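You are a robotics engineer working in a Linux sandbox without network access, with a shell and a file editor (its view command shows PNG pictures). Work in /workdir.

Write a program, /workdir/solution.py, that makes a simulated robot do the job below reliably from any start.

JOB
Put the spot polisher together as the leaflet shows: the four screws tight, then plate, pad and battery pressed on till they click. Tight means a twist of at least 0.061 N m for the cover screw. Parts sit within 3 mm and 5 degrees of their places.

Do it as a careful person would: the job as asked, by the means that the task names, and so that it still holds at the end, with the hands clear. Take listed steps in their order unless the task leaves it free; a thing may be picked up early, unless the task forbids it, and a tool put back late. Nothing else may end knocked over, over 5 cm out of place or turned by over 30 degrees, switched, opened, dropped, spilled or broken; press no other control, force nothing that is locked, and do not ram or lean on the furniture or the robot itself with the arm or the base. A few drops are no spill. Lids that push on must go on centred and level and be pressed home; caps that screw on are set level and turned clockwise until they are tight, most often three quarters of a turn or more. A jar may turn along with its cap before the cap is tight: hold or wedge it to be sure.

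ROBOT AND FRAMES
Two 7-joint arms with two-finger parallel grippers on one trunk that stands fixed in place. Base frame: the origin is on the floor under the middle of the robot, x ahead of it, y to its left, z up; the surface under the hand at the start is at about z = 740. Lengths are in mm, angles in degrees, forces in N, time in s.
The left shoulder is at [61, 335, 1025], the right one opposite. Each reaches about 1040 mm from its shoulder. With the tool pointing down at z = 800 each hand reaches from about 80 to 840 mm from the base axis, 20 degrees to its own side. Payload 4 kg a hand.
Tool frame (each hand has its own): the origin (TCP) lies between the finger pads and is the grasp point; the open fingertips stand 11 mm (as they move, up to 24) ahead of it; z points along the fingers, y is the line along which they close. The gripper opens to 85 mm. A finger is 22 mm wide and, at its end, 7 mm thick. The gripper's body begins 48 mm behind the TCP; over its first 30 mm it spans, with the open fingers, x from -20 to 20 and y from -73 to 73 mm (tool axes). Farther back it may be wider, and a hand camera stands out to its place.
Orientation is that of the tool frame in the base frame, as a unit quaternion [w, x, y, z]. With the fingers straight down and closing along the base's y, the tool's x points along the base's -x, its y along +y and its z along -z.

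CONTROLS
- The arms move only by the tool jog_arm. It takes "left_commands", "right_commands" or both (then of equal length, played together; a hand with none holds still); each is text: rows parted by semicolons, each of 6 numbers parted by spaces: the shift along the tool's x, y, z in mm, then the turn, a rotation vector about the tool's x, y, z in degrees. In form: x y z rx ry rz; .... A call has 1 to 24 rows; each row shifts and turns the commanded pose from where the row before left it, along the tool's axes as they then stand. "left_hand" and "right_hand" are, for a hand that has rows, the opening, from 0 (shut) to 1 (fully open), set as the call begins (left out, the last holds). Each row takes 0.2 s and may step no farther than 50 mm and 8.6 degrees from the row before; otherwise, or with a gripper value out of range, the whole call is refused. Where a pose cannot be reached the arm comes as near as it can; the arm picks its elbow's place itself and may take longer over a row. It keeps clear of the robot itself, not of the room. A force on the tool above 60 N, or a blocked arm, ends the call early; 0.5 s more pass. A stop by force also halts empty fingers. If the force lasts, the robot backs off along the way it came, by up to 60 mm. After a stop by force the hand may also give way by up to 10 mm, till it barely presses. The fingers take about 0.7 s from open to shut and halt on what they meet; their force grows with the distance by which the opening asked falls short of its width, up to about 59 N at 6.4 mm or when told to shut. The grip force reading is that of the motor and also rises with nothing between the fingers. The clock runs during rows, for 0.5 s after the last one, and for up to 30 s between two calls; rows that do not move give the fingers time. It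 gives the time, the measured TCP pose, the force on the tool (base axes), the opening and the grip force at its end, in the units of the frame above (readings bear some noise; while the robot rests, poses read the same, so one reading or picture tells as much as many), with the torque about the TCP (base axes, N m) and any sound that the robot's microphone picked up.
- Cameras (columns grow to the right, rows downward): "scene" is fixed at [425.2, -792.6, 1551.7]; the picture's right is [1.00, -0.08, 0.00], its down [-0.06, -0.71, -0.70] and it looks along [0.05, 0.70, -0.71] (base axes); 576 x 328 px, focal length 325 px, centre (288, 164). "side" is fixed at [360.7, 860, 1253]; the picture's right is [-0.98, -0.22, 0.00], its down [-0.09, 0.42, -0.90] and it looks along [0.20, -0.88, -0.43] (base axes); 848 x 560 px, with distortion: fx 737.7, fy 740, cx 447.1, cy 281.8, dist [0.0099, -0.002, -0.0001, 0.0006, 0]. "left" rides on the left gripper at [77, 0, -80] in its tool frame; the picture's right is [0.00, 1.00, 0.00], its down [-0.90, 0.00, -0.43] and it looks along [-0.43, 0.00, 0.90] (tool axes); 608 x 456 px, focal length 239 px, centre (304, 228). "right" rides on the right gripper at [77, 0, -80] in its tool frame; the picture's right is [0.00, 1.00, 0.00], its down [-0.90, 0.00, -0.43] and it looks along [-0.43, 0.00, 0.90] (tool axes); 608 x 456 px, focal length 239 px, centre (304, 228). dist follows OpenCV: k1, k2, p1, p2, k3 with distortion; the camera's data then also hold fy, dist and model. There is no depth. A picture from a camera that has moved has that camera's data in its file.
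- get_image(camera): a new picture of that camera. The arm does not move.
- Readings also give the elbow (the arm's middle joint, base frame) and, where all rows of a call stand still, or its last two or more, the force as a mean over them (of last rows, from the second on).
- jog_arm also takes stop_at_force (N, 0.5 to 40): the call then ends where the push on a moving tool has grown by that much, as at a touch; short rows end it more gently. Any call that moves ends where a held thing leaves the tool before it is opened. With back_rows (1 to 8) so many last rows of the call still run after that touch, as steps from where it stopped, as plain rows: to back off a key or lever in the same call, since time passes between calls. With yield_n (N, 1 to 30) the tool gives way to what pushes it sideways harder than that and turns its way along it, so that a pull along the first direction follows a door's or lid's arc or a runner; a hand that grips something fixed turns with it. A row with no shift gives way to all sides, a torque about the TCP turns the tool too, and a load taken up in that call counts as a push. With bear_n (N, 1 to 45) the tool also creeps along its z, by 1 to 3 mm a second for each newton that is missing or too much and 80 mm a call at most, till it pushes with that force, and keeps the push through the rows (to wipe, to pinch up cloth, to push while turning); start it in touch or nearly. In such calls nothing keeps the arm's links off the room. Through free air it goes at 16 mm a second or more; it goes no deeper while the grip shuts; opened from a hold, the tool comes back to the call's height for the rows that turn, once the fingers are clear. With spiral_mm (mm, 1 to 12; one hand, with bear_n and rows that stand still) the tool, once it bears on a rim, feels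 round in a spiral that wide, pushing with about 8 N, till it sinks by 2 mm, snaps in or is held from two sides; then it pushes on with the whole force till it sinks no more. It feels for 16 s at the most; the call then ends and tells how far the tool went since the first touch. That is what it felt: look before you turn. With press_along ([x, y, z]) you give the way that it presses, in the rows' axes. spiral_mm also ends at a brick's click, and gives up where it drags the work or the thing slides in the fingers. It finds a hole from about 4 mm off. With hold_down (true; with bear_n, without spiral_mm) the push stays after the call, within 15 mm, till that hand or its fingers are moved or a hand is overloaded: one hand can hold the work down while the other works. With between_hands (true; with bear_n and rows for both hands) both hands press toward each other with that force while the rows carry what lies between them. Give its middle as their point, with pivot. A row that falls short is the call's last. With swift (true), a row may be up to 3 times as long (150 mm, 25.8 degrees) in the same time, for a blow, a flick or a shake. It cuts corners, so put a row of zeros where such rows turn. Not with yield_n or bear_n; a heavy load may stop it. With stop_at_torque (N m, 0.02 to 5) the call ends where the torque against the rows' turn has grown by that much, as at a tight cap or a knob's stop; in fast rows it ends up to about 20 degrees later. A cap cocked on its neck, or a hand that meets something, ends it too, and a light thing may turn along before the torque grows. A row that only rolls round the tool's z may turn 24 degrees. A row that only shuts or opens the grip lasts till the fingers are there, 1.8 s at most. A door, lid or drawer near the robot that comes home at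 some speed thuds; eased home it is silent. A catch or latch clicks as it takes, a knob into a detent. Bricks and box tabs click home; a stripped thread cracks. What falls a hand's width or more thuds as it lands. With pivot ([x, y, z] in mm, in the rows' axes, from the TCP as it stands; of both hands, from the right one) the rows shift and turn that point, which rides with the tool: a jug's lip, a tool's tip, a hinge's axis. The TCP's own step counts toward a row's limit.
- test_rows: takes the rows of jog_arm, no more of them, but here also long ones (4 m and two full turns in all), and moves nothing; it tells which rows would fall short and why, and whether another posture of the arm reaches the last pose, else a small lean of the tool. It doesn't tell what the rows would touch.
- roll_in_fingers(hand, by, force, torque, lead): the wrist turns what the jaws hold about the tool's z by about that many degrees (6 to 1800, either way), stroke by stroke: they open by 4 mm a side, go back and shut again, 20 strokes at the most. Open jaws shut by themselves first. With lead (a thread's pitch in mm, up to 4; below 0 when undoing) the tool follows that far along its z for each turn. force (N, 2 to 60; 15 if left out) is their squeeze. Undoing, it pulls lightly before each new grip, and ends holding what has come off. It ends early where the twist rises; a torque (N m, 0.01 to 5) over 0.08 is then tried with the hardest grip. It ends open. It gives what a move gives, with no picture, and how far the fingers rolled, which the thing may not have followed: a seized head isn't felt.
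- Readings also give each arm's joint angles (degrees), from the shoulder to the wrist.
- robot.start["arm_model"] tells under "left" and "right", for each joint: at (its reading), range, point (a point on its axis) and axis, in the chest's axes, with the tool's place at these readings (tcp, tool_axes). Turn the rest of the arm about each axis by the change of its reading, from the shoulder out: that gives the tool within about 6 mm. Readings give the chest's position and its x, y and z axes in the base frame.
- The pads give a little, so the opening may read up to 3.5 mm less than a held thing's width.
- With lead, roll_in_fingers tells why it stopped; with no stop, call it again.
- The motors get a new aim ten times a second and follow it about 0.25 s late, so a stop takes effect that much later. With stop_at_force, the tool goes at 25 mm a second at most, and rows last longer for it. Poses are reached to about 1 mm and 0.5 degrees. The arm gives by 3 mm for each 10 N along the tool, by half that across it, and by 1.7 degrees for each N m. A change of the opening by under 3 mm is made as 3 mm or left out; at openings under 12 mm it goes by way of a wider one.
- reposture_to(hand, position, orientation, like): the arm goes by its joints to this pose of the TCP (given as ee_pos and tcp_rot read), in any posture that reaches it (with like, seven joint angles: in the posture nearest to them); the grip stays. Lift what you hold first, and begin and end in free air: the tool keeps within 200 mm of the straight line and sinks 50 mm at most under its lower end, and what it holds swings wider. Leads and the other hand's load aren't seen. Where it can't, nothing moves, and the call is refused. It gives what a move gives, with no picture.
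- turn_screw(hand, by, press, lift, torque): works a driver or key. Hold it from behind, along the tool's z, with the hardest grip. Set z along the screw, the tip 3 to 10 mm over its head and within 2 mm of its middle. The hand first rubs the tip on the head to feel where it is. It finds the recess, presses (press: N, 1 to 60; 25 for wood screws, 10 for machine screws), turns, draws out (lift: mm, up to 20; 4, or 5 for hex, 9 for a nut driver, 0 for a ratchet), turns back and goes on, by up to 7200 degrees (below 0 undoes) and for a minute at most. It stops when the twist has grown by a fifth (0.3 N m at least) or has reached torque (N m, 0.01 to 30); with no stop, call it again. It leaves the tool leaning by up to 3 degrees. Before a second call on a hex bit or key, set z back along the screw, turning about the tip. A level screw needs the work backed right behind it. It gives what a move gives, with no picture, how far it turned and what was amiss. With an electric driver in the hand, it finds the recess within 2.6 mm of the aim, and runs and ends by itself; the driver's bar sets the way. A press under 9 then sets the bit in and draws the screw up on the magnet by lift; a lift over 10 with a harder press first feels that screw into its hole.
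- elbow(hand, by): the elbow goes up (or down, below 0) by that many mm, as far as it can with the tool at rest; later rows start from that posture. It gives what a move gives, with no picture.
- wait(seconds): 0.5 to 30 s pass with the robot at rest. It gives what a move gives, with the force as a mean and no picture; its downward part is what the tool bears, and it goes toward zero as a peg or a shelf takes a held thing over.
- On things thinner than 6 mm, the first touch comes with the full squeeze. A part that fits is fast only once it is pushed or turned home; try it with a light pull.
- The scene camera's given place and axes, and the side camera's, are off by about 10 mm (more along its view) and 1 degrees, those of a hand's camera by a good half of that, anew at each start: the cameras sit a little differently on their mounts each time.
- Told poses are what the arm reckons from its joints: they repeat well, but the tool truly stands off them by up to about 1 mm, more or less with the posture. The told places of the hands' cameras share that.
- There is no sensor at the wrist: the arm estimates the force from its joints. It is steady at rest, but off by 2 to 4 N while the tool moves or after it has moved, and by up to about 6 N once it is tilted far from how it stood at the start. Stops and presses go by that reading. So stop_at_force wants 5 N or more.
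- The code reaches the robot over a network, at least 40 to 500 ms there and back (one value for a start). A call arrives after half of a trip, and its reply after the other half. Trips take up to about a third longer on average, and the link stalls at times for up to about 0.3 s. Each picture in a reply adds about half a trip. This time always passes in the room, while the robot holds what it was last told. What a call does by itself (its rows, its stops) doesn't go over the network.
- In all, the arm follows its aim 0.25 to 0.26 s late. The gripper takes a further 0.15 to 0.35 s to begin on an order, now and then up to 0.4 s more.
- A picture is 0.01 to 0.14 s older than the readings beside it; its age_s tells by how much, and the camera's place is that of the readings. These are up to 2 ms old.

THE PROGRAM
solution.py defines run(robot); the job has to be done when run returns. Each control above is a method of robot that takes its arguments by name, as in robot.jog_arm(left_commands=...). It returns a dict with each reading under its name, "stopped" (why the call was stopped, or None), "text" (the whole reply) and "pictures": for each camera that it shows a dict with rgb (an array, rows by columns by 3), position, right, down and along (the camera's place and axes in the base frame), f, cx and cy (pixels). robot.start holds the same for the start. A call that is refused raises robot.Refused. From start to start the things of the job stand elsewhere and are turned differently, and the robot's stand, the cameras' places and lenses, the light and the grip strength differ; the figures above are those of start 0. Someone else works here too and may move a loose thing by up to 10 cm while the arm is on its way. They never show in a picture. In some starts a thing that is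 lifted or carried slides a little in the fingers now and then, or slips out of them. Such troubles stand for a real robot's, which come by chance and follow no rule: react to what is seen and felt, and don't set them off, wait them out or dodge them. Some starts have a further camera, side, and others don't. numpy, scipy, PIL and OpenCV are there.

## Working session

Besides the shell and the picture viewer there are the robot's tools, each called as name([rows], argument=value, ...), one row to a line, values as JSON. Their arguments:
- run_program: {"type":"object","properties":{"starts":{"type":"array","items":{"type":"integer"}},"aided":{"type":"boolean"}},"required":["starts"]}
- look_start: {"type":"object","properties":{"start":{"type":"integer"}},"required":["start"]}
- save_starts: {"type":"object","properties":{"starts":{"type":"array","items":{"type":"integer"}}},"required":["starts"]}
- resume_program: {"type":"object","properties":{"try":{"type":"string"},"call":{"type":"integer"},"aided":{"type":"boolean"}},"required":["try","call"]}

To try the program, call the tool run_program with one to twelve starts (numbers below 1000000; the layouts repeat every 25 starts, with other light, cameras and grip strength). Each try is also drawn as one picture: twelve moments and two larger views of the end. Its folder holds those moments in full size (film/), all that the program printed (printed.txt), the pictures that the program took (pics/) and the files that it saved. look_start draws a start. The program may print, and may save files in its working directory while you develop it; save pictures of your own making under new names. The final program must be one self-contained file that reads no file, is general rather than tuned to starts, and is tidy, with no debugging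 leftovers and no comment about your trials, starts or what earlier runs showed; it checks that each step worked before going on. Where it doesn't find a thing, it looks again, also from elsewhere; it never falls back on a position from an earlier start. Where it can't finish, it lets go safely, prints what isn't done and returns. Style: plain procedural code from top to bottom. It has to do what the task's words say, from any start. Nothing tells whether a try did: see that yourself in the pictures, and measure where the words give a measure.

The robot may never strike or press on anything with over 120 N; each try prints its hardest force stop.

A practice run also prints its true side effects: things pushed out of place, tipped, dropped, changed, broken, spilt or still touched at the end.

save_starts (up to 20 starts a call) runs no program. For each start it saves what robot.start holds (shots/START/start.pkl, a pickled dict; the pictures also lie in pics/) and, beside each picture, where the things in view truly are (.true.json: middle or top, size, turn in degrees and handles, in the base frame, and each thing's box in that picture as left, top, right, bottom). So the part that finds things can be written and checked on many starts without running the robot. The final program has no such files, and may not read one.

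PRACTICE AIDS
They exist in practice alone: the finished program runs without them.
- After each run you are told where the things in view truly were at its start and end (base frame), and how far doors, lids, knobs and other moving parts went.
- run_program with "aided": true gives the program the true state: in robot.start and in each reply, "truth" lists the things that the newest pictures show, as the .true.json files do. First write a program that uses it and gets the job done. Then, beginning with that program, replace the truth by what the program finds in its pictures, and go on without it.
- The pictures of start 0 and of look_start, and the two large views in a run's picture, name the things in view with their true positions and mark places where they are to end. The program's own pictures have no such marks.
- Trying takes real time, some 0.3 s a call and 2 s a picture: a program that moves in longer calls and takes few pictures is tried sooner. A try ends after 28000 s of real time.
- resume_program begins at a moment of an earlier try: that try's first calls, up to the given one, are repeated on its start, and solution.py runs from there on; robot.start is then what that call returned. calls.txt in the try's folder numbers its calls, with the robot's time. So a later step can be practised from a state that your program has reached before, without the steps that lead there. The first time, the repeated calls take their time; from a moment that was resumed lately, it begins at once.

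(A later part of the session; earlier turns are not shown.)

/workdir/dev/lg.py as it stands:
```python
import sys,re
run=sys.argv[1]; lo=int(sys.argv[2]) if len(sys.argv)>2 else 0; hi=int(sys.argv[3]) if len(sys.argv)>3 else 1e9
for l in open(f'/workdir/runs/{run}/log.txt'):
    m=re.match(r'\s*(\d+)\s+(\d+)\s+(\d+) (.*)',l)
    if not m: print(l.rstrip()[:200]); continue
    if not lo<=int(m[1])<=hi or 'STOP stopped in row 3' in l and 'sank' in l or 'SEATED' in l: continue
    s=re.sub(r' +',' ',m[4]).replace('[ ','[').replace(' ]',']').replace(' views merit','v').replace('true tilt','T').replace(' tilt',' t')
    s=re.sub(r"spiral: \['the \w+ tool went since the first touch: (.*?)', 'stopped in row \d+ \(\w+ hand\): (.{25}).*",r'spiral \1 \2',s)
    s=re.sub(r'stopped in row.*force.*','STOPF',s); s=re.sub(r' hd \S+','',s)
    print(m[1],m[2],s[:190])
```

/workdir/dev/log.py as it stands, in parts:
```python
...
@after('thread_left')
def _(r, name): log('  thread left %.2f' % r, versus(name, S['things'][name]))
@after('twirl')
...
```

```bash
cd /workdir; for s in 12 14 22; do python3 dev/lg.py 024_start$s | grep "twirled\|wrung\|thread left" | awk '{ $1="";$2=""; print}' | sed 's/\[[-0-9. ]* [-0-9. ]*\] t .*//; s/twirled/tw/; s/thread left/TL/; s/grips//' | tr '\n' ';' | tr -s ' '; echo; done; python3 dev/lg.py 024_start21 | grep -v "hold slid" | awk '/mount screw 1/,/mount screw 2/' | cut -c1-160; python3 dev/lg.py 024_start21 | awk '/mount screw 4/,0' | head -6 | cut -c1-160
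```

```text
 tw 20 of 20 (28.0, 29.3) [113.0]; TL -0.45 ; tw 4 of 4 (28.5, 29.1) [111.0]; wrung [105.0]; tw 20 of 20 (28.2, 29.8) [-127.0]; TL -0.68 ; tw 4 of 4 (28.3, 29.1) [-129.0]; wrung [-135.0]; tw 19 of 20 (28.3, 29.3) [-129.0]; TL -0.43 ; tw 4 of 4 (28.4, 29.2) [-130.0]; wrung [-135.0]; tw 20 of 20 (28.4, 29.3) [145.0]; TL -0.72 ; tw 4 of 4 (28.3, 29.0) [143.0]; wrung [138.0];
 tw 20 of 20 (41.3, 42.3) [-70.0]; TL -0.42 ; tw 4 of 4 (41.4, 42.7) [-73.0]; wrung [-77.0]; tw 20 of 20 (16.3, 42.6) [110.0]; TL -0.06 ; tw 4 of 4 (41.2, 42.0) [107.0]; wrung [103.0]; tw 20 of 20 (41.3, 42.3) [-82.0]; TL 0.08 ; tw 4 of 4 (41.2, 42.0) [-84.0]; wrung [-88.0]; tw 20 of 20 (41.4, 42.7) [12.0]; TL -0.07 ; tw 4 of 4 (41.4, 41.9) [11.0]; wrung [7.0];
 tw 19 of 20 (47.4, 48.5) [58.0]; TL -0.52 ; tw 4 of 4 (47.4, 48.2) [54.0]; tw 20 of 20 (47.1, 48.3) [-68.0]; TL -0.30 ; tw 4 of 4 (47.4, 48.0) [-71.0]; tw 20 of 20 (46.9, 48.5) [133.0]; TL -0.39 ; tw 4 of 4 (47.8, 48.5) [131.0]; tw 19 of 20 (47.4, 48.2) [-121.0]; TL -0.56 ; tw 4 of 4 (47.5, 48.1) [-124.0];
113 256 == mount screw 1
122 275  seen screw 1 3v 0.70 [483.2 -298.4 744.9] t 84.0 yaw -131.2 | err [-0.8 -0.4 1.9] T 83 yaw 115.0 2s
122 275  plan right STAGE w8 pitch-90 lean6 x0.0 d2.0 o28/20 c11.4 [509.8 184.3 743.7] 32s
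128 318  STOP stopped in row 1 (right hand): the held thing left the tool; the commanded pose is now the measured one
130 321 !! the fingers did not close on the screw 1 as they should; trying again
139 337  seen screw 1 3v 0.73 [493.7 -305.3 745.1] t 84.0 yaw -125.4 | err [-0.3 -0.3 2.1] T 83 yaw -58.0 2s
139 337  plan right w8 pitch40 lean44 x8.5 d3.0 o28/20 c7.3 [607.6 12.4 802.9] 2s
145 352  took merit 0.60 w 8.0 g 52.3 short [0. 0. 0.] offset [0.6 -0.2 1.1]
149 363  lower from 16 high -0.3 [0.5 0.3] F [-0.8, 0.2, -2.5] 
159 384  seen screw 1 3v 0.56 [607.6 12.3 807.5] t 1.1 yaw -60.0 | err [0.6 -0.7 0.5] T 0 yaw 141.0 1s
159 384 == mount screw 2
258 634 == mount screw 4
267 650  seen screw 4 3v 0.64 [553.3 -257.3 745.2] t 84.0 yaw 155.6 | err [0.3 0.7 2.2] T 83 yaw 42.0 2s
267 650  no plan
267 650  no plan
267 650 !! there is no way to get at the screw 4; trying again
275 695  seen screw 4 3v 0.67 [553.3 -257.3 745.2] t 84.0 yaw 73.5 | err [0.3 0.7 2.2] T 83 yaw 42.0 2s
```

```bash
cd /workdir; ls; wc -l src/*
```

```text
dev
pics
runs
shots
solution.py
src
start0
tmp
   88 src/10_head.py
  241 src/15_shapes.py
  104 src/20_arm.py
  359 src/30_sight.py
  100 src/40_survey.py
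  188 src/45_ways.py
  221 src/50_plan.py
  337 src/60_work.py
 1638 total
```

```bash
cd /workdir; cat src/10_head.py src/15_shapes.py src/20_arm.py
```

```text
"""Assembles the spot polisher. Lengths are in mm, angles in degrees, poses are 4 x 4 matrices."""
import functools
import itertools

import cv2
import numpy as np
from scipy.spatial.transform import Rotation

HANDS = ("left", "right")
SIDE = {"left": 1, "right": -1}
UP = np.array([0.0, 0.0, 1.0])
DOWN = np.diag([-1.0, 1.0, -1.0, 1.0])
S = {}


class Trouble(Exception):
    """A step did not work out, but may be tried again."""


class Lost(Exception):
    """The job cannot go on."""


# ---------------------------------------------------------------- poses

def shift(x=0.0, y=0.0, z=0.0):
    T = np.eye(4)
    T[:3, 3] = x, y, z
    return T


def turn(x=0.0, y=0.0, z=0.0):
    T = np.eye(4)
    T[:3, :3] = cv2.Rodrigues(np.radians([x, y, z], dtype=float))[0]
    return T


def nudge(step):
    return shift(*step[:3]) @ turn(*step[3:])


def inv(T):
    out = np.eye(4)
    out[:3, :3] = T[:3, :3].T
    out[:3, 3] = -T[:3, :3].T @ T[:3, 3]
    return out


def carry(T, points):
    return np.asarray(points, float) @ T[:3, :3].T + T[:3, 3]


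def rotvec(T):
    return Rotation.from_matrix(T[:3, :3]).as_rotvec(degrees=True)


def norm(v):
    return np.sqrt(np.sum(np.square(v), axis=-1))


def unit(v):
    return v / (norm(v)[..., None] + 1e-9)


def wrap(angle, period=360.0):
    return (angle + period / 2) % period - period / 2


def heading(v):
    return np.degrees(np.arctan2(v[1], v[0]))


def angle_between(a, b):
    return np.degrees(np.arccos(np.clip(unit(a) @ unit(b), -1, 1)))


def swing(a, b):
    """The shortest turn that takes direction a to direction b."""
    return turn(*(unit(np.cross(a, b)) * angle_between(a, b)))


def apart(A, B):
    return norm(A[:3, 3] - B[:3, 3]), norm(rotvec(inv(A) @ B))


def tool_pose(place, yaw, lean=0.0):
    """Fingers down, camera on the side that yaw names, fingers leaning toward that side by lean."""
    return shift(*place) @ turn(z=yaw) @ turn(y=-lean) @ turn(z=180) @ DOWN


# ---------------------------------------------------------------- shapes

PAINTS = {  # log red/green, log blue/green and log brightness against the table, and the spread of the last
    "steel": (0.0, 0.01, -0.3, 0.7), "black": (0.0, 0.0, -1.6, 0.95), "paper": (0.02, -0.04, 0.0, 0.3),
    "red": (0.42, 0.02, -0.5, 0.6), "blue": (-0.06, 0.33, -0.4, 0.6), "yellow": (0.15, -0.65, -0.5, 0.55),
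    "brass": (0.16, -0.5, -0.45, 0.55), "orange": (0.53, -0.7, -0.55, 0.45), "purple": (0.25, 0.21, -0.85, 0.7),
    "beige": (0.05, -0.12, -0.2, 0.4), "wood": (0.2, -0.31, -0.4, 0.4)}


def box(paint, low, high, hx, hy, x=0.0, y=0.0, corner=0.5, rough=False, step=2.0):
    """An upright prism. A rough one only stands in for a shape whose edges lie elsewhere."""
    return dict(paint=list(PAINTS).index(paint), low=low, high=high, half=np.array([hx, hy]), middle=np.array([x, y]),
                corner=corner, rough=rough, step=step, hole=False)


def disc(paint, low, high, radius, x=0.0, y=0.0, **options):
    return box(paint, low, high, radius, radius, x, y, radius, **options)


def hole(prism):
    """Cuts the prism out, and all above it; one that begins at height 0 goes right through."""
    return dict(prism, hole=True)


def prism_gap(prism, x, y, z):
    (hx, hy), corner = prism["half"].tolist(), prism["corner"]
    u = np.abs(x - float(prism["middle"][0])) - (hx - corner)
    v = np.abs(y - float(prism["middle"][1])) - (hy - corner)
    side = np.sqrt(np.maximum(u, 0) ** 2 + np.maximum(v, 0) ** 2) + np.minimum(np.maximum(u, v), 0) - corner
    if prism["hole"] and prism["low"] == 0:
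        return side
    lid = prism["low"] - z if prism["hole"] else np.maximum(prism["low"] - z, z - prism["high"])
    return np.sqrt(np.maximum(side, 0) ** 2 + np.maximum(lid, 0) ** 2) + np.minimum(np.maximum(side, lid), 0)


def solid_gap(prisms, points):
    """Signed distance of the points from the solid."""
    x, y, z = np.ascontiguousarray(points.T, dtype=np.float32)
    gaps = np.full(len(points), 1e3, np.float32)
    for prism in prisms:
        own = prism_gap(prism, x, y, z)
        gaps = np.maximum(gaps, -own) if prism["hole"] else np.minimum(gaps, own)
    return gaps


def owner(prisms, points):
    """The last prism on whose surface each point lies, or -1 off the solid's surface."""
    touched = np.array([np.abs(prism_gap(prism, *points.T)) < 0.1 for prism in prisms])
    last = len(prisms) - 1 - np.argmax(touched[::-1], axis=0)
    return np.where(np.abs(solid_gap(prisms, points)) < 0.1, last, -1)


def extreme(prism, normals):
    """The points of a prism's outline that lie farthest along the normals."""
    return prism["middle"] + np.sign(normals) * (prism["half"] - prism["corner"]) + prism["corner"] * normals


def outline(prism):
    """Evenly spaced points round a prism, and their tangents."""
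    angles = np.radians(np.arange(2.5, 363, 5))
    loop = extreme(prism, np.c_[np.cos(angles), np.sin(angles)])
    length = np.r_[0, np.cumsum(norm(np.diff(loop, axis=0)))]
    marks = np.linspace(0, length[-1], max(16, int(length[-1] / prism["step"])), endpoint=False)
    here, ahead, behind = (np.stack([np.interp((marks + lead) % length[-1], length, c) for c in loop.T], axis=1)
                           for lead in (0, 0.3, -0.3))
    return here, unit(ahead - behind)


def lift(points, z):
    return np.c_[points, np.full(len(points), z)]


def levels(low, high, step):
    return np.linspace(low, high, int((high - low) / step) + 2)


def build(prisms, cues=(), turns=24, lies=(0,), **facts):
    """A shape: its prisms, points on its skin and on its creases, and what else is known of it."""
    skin, creases = [], [np.zeros((0, 6))]
    for prism in prisms:
        loop, tangents = outline(prism)
        grid = np.stack(np.meshgrid(*(levels(m - h, m + h, prism["step"])
                                      for m, h in zip(prism["middle"], prism["half"]))), axis=-1).reshape(-1, 2)
        grid = grid[prism_gap(prism, *grid.T, prism["low"]) < 0.01]
        skin += [lift(loop, z) for z in levels(prism["low"], prism["high"], prism["step"])]
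        for z in prism["low"], prism["high"]:
            skin.append(lift(grid, z))
            if not prism["rough"]:
                creases.append(np.c_[lift(loop, z), lift(tangents, 0)])
    skin, creases = np.vstack(skin), np.vstack(creases)
    owners = owner(prisms, skin)
    skin, owners = skin[owners >= 0], owners[owners >= 0]
    paints = np.array([prism["paint"] for prism in prisms] + [-1])
    across = 0.5 * np.cross(creases[:, 3:], UP)
    outer, here, inner = (paints[owner(prisms, creases[:, :3] + k * across)] for k in (1, 0, -1))
    low, high = skin.min(axis=0), skin.max(axis=0)
    return dict(facts, cues=cues, turns=turns, lies=lies, prisms=prisms, skin=skin, owners=owners, paints=paints[owners], middle=(low + high) / 2,
                size=high - low, creases=creases[(here >= 0) & ((outer != inner) | (outer < 0))],
                bounds=box("steel", low[2], high[2], *(high - low)[:2] / 2, *(high + low)[:2] / 2))


def gap(thing, points, near=12.0):
    """Signed distance of the points from a thing; beyond near it is only a lower bound."""
    local = carry(inv(thing["pose"]), points)
    gaps = solid_gap([thing["shape"]["bounds"]], local)
    close = gaps < near
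    if close.any():
        gaps[close] = solid_gap(thing["shape"]["prisms"], local[close])
    return gaps


def hidden(points, eye, things):
    """Which points the things hide from the eye."""
    blocked = np.zeros(len(points), bool)
    for thing in things:
        shape, T = thing["shape"], inv(thing["pose"])
        starts, rays = carry(T, points), carry(T, eye) - carry(T, points)
        ways = unit(rays) + 1e-9
        walls = (shape["middle"] + np.array([-0.5, 0.5])[:, None, None] * shape["size"] - starts) / ways
        enter, leave = np.maximum(walls.min(axis=0).max(axis=1), 1), np.minimum(walls.max(axis=0).min(axis=1), norm(rays) - 45)
        crossing = np.flatnonzero((enter < leave) & ~blocked)
        if len(crossing):
            shares = np.linspace(enter[crossing], leave[crossing], 30).T
            probes = starts[crossing, None] + shares[..., None] * ways[crossing, None]
            blocked[crossing] = (solid_gap(shape["prisms"], probes.reshape(-1, 3)).reshape(-1, 30) < -0.25).any(axis=1)
    return blocked


def edges(shape, eye):
    """Points and tangents of a shape's creases and of the sides that the eye sees edge-on."""
    found = [shape["creases"]]
    for prism in shape["prisms"]:
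        if prism["hole"] or prism["rough"] or prism_gap(prism, eye[0], eye[1], prism["low"]) < 3:
            continue
        for sign in 1, -1:
            place = prism["middle"]
            for _ in range(3):
                place = extreme(prism, sign * unit(np.array([eye[1] - place[1], place[0] - eye[0]])))
            found.append([[*place, z, 0, 0, 1] for z in levels(prism["low"], prism["high"], prism["step"])])
    found = np.vstack(found)
    return found[np.abs(solid_gap(shape["prisms"], found[:, :3])) < 0.1]


def tip_reach(width):
    """How far the fingertips stand ahead of the TCP at an opening."""
    return float(np.sqrt(57.15 ** 2 - (width / 2 - 5.87) ** 2) - 32.84)


@functools.lru_cache(None)
def gripper(width):
    h, tip = width / 2, tip_reach(width)
    prisms = [box("black", -95, -48, 20, 62 + width / 8, rough=True, step=8), disc("black", -128, -78, 39, rough=True, step=9),
              box("black", -120, -79, 13, 16, -40, rough=True, step=8), box("black", -125, -78, 20, 17, 82, rough=True, step=8),
              box("black", -175, -126, 66, 46, 19, rough=True, step=12), disc("black", -370, -175, 50, rough=True, step=18)]
    for side in 1, -1:
        prisms += [box("black", -50, tip - 37.5, 15, 16, 0, side * (h + 16), rough=True, step=6),
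                   box("black", tip - 37.5, tip - 14, 8, 3, 0, side * (h + 10), rough=True, step=3.5),
                   box("black", tip - 14, tip - 7, 6, 1.5, 0, side * (h + 8.5), rough=True, step=3.5),
                   box("black", tip - 37.5, tip - 1.5, 11, 3.5, 0, side * (h + 3.5), rough=True, step=3.5),
                   box("black", tip - 1.5, tip, 9.5, 3.5, 0, side * (h + 3.5), rough=True, step=3.5)]
    return build(prisms)


def fingers(tool, width):
    """The two finger pads as the camera sees them, with their rounded ends."""
    half = width / 2 + 0.25
    pads = [box("black", z, z + 7, 11, 18.75, 0, tip_reach(width) - 18.75, corner=3.4, step=1.5) for z in (half, -half - 7)]
    return dict(shape=build(pads), pose=tool @ turn(x=90))


def bearing(colour, radius, height, band, bore):
    return [disc("steel", 0, height, radius), disc(colour, 0, height, band[1]), disc("steel", 0, height, band[0]),
            hole(disc("steel", 0, height, bore))]


def corners(x, y):
    return [(x, y), (-x, y), (-x, -y), (x, -y)]


def grip(width, low, high, heights, spins=range(0, 360, 15), offset=0.0):
    """Where the fingers may close: on a stretch of the part's height, from the given sides."""
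    return dict(width=width, low=low, high=high, heights=heights, spins=list(spins), offset=offset)


SCREW_PLACES = corners(27, 27)
SHAPES = {
    "body": build(
        [box("black", 0, 4, 50, 162, y=-107, corner=3), box("purple", 4, 64, 30, 44, y=-81, rough=True),
         box("black", 4, 58, 25, 31, y=-155, rough=True), box("steel", 4, 22, 42, 6, y=-108, rough=True),
         box("purple", 8, 56, 31, 35, y=-220, corner=6), hole(box("black", 36, 56, 9.3, 13.3, y=-220)),
         box("steel", 8, 66, 38, 38, corner=6), hole(box("steel", 63, 66, 34.4, 34.4, corner=3)), hole(disc("steel", 49, 63, 24)),
         hole(disc("steel", 42, 49, 9.8)), *(hole(disc("black", 45, 63, 2.6, *at)) for at in SCREW_PLACES)],
        ["purple"], turns=1),
    "key stand": build(
        [box("wood", 0, 11, 48, 85, corner=3), disc("wood", 11, 40, 8, 25, -45), disc("black", 40, 95, 2.2, 25, -45),
         box("red", 95, 110, 7.5, 39.5, 25, -45, corner=4), *(hole(disc("black", 0, 11, 2.7, -25, y)) for y in (-60, -20, 20, 60))],
        ["wood"], turns=1),
    "block": build(
        [box("wood", 0, 22, 36, 85, corner=3), hole(disc("black", 3, 22, 4.3, y=45)), hole(box("wood", 3, 22, 9.6, 13.6, y=-35))],
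        ["wood"], turns=1),
    "leaflet": build([box("paper", 0, 300, 1.5, 210, step=3)], ["paper"], turns=1, lies=[30], printed=True),
    "red bearing": build(
        bearing("red", 9.4, 11.8, (5.5, 8.3), 4.2), ["red"], reversible=True,
        seat=shift(z=42), drops=[2, 3.5], grips=[grip(19, 0, 11.5, [7.5])]),
    "spindle": build(
        [disc("steel", 0, 9, 3.9), disc("steel", 9, 16, 21.4), disc("steel", 16, 79, 4.9)], ["steel"], lies=[0, 30, 105],
        seat=shift(z=45), grips=[grip(10, 17, 78, [45, 65])]),
    "cover": build(
        [box("steel", 0, 6, 33.5, 33.5, corner=3), disc("steel", 6, 8.5, 23.5), disc("steel", 8.5, 21.3, 15.4),
         hole(disc("steel", 15, 21.3, 11.6)), hole(disc("steel", 0, 15, 5.7)), *(hole(disc("steel", 0, 6, 2.7, *at)) for at in SCREW_PLACES)],
        ["steel"], turns=4, seat=shift(z=63), grips=[grip(31, 9, 21, [15]), grip(67, 0, 6, [3], range(0, 360, 90))]),
    "screw": build(
        [disc("black", 0, 18, 2.4, step=1.2), disc("black", 18, 23, 4.1, step=1.2), hole(disc("black", 20, 23, 2.2, step=1.2))],
        ["black"], lies=[84, 84, 0], seat=shift(z=56), places=SCREW_PLACES, thread=5, drops=[4, 6], grips=[grip(8.5, 18, 23, [20.5]), grip(5, 1, 5, [3])]),
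    "blue bearing": build(
        bearing("blue", 10.9, 13.8, (6.6, 9.5), 5.2), ["blue"], reversible=True,
        seat=shift(z=78), drops=[1.5, 3], grips=[grip(22, 0, 13.5, [8.5])]),
    "spacer": build(
        [disc("steel", 0, 9, 8.9), hole(disc("steel", 0, 9, 5.2))], ["steel"], reversible=True,
        seat=shift(z=92), grips=[grip(18, 0, 9, [4.5])]),
    "counterweight": build(
        [disc("brass", 0, 11.8, 19.8), hole(box("brass", 0, 11.8, 16, 24, -8)), disc("brass", 0, 11.8, 10.8), hole(disc("brass", 0, 11.8, 5.4))],
        ["brass"], turns=1, reversible=True, seat=shift(z=101) @ turn(z=-90),
        grips=[grip(31, 0, 11.8, [6], range(-120, -59, 15), 4.5), grip(31, 0, 11.8, [6], range(60, 121, 15), -4.5)]),
    "shroud": build(
        [disc("purple", 0, 42, 27.9), hole(disc("purple", 0, 42, 24))], ["purple"], reversible=True,
        seat=shift(z=69), grips=[grip(56, 0, 42, [28])]),
    "plate": build(
        [disc("black", 0, 13.5, 10), disc("yellow", 13.5, 22.5, 24.7), disc("black", 22.5, 23.7, 23.1), disc("black", 23.7, 31, 2.7)],
        ["yellow"], seat=shift(z=114), click=1, press=(13, 23.7), grips=[grip(50, 13.5, 22.5, [18]), grip(5.6, 24, 31, [28])]),
    "pad": build(
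        [disc("steel", 0, 4, 27.7), disc("orange", 4, 21.6, 27.9), hole(disc("black", 0, 21.6, 4.4))],
        ["orange"], seat=shift(z=137), click=2, press=(0, 21.6), soft=32, grips=[grip(56, 0, 21.6, [11])]),
    "battery": build(
        [box("black", 0, 19.5, 9, 13), box("purple", 19.5, 31.5, 25.3, 33.2, corner=2), box("beige", 31.5, 57.6, 25.3, 33.2, corner=3),
         box("beige", 57.6, 59, 23.5, 31.5, corner=3, rough=True)],
        ["purple", "beige"], turns=2, seat=shift(0, -220, 39), click=12, tippy=True, press=(0, 59),
        grips=[grip(51, 20, 57, [44], (90, 270)), grip(66.5, 20, 57, [44], (0, 180))]),
}


# ---------------------------------------------------------------- arms

def posture(hand, T):
    """Shoulder-to-wrist distance, forearm roll, wrist bend and hand roll with the elbow up."""
    z = T[:3, 2]
    span = T[:3, 3] - 309.5 * z - S["shoulder"][hand]
    reach = norm(span)
    along = min((reach ** 2 + 420.8 ** 2 - 314.3 ** 2) / (2 * reach), 420.0)
    hinge = unit(np.cross(UP, span))
    elbow = (along * span + np.sqrt(420.8 ** 2 - along ** 2) * np.cross(span, hinge)) / reach
    forearm = unit(span - elbow)
    bend_axis = unit(np.cross(forearm, z))
    roll = heading([bend_axis @ -T[:3, 1], bend_axis @ -T[:3, 0]])
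    return reach, angle_between(hinge, bend_axis), angle_between(forearm, z), roll


def strain(hand, T):
    """How awkward a pose is for an arm; infinite where it is out of reach."""
    reach, forearm_roll, bend, roll = posture(hand, T)
    wrist = T[:3, 3] - 309.5 * T[:3, 2]
    if not (330 < reach < 724 and forearm_roll < 100 and 22 < bend < 111 and wrist[0] > 230):
        return np.inf
    return (roll / 150) ** 4 + (forearm_roll / 100) ** 2 + max(0, reach - 680) / 60 + max(0, 34 - bend) / 12


def call(name, **args):
    try:
        reply = getattr(S["robot"], name)(**args)
    except S["robot"].Refused as refusal:
        raise Trouble("a move was refused: %s" % refusal)
    S["reading"].update({k: v for k, v in reply.items() if k.startswith(HANDS)})
    S["clicked"] |= "snap" in str(reply.get("heard"))
    return reply


def where(hand):
    w, x, y, z = S["reading"][hand + "_tcp_rot"]
    T = shift(*S["offset"][hand] + S["reading"][hand + "_ee_pos"])
    T[:3, :3] = Rotation.from_quat([x, y, z, w]).as_matrix()
    return T


def opening(hand):
    return S["reading"][hand + "_grip_width"]


def jog(hand, poses, width=None, **options):
    """Plays the poses as rows. Gives the last reply; it is marked as stopped if the arm fell short."""
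    for first in range(0, len(poses), 24):
        stops = [S["aim"][hand], *poses[first:first + 24]]
        steps = [inv(A) @ B for A, B in zip(stops, stops[1:])]
        args = {hand + "_commands": "; ".join(" ".join("%.3f" % v for v in (*T[:3, 3], *rotvec(T))) for T in steps), **options}
        if width is not None and first == 0:
            args[hand + "_hand"] = float(np.clip(width / 85, 0, 1))
        reply = call("jog_arm", **args)
        S["aim"][hand] = stops[-1]
        if reply["stopped"] or "out of reach" in reply["text"]:
            S["aim"][hand] = where(hand)
            return dict(reply, stopped=reply["stopped"] or "out of reach")
    return reply


def stay(hand, width=None, rows=1, **options):
    return jog(hand, [S["aim"][hand]] * rows, width, **options)


def resync(hand, T):
    """In free air, brings the reckoned aim back to the pose at which the tool is found."""
    off, twist = apart(T, S["aim"][hand])
    aim = T.copy() if twist > 0.4 else S["aim"][hand].copy()
    aim[:3, 3] = T[:3, 3] if off > 1 else (T[:3, 3] + S["aim"][hand][:3, 3]) / 2
    S["aim"][hand] = aim


def between(A, B, stride=45.0, extra=0.0):
    """Poses along the straight way from A to B; extra adds whole turns about the vertical."""
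    leans = [rotvec(swing(-UP, T[:3, 2])) for T in (A, B)]
    yaws = [heading((turn(*-lean) @ T)[:3, 0]) for lean, T in zip(leans, (A, B))]
    spin = wrap(yaws[1] - yaws[0]) + extra
    count = int(max(norm(B[:3, 3] - A[:3, 3]) / stride, np.hypot(norm(leans[1] - leans[0]), spin) / 7.5)) + 1
    return [turn(*(leans[0] + t * (leans[1] - leans[0]))) @ turn(z=yaws[0] + t * spin + 180) @ DOWN
            + shift(*(A[:3, 3] + t * (B[:3, 3] - A[:3, 3]))) - np.eye(4)
            for t in np.arange(1, count + 1) / count]


def way(hand, A, B, stride=45.0, roll=None):
    """The way from A to B on which the hand does not roll past its stop."""
    poses = between(A, B, stride)
    rolls = np.unwrap([posture(hand, A)[3] if roll is None else roll] + [posture(hand, T)[3] for T in poses], period=360)
    over = 360 * round((rolls[-1] - posture(hand, B)[3]) / 360)
    return between(A, B, stride, over) if over else poses


def hand_roll(hand):
    return SIDE[hand] * S["reading"][hand + "_joint angles"][6]


def move(hand, targets, stride=45.0, width=None, rests=0, **options):
    """Goes through the targets on straight ways, and rests there for some rows. Gives the reply."""
    stops = [S["aim"][hand], *targets]
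    poses = [T for A, B in zip(stops, stops[1:]) for T in between(A, B, stride)]
    return jog(hand, poses + poses[-1:] * rests, width, **options)
```

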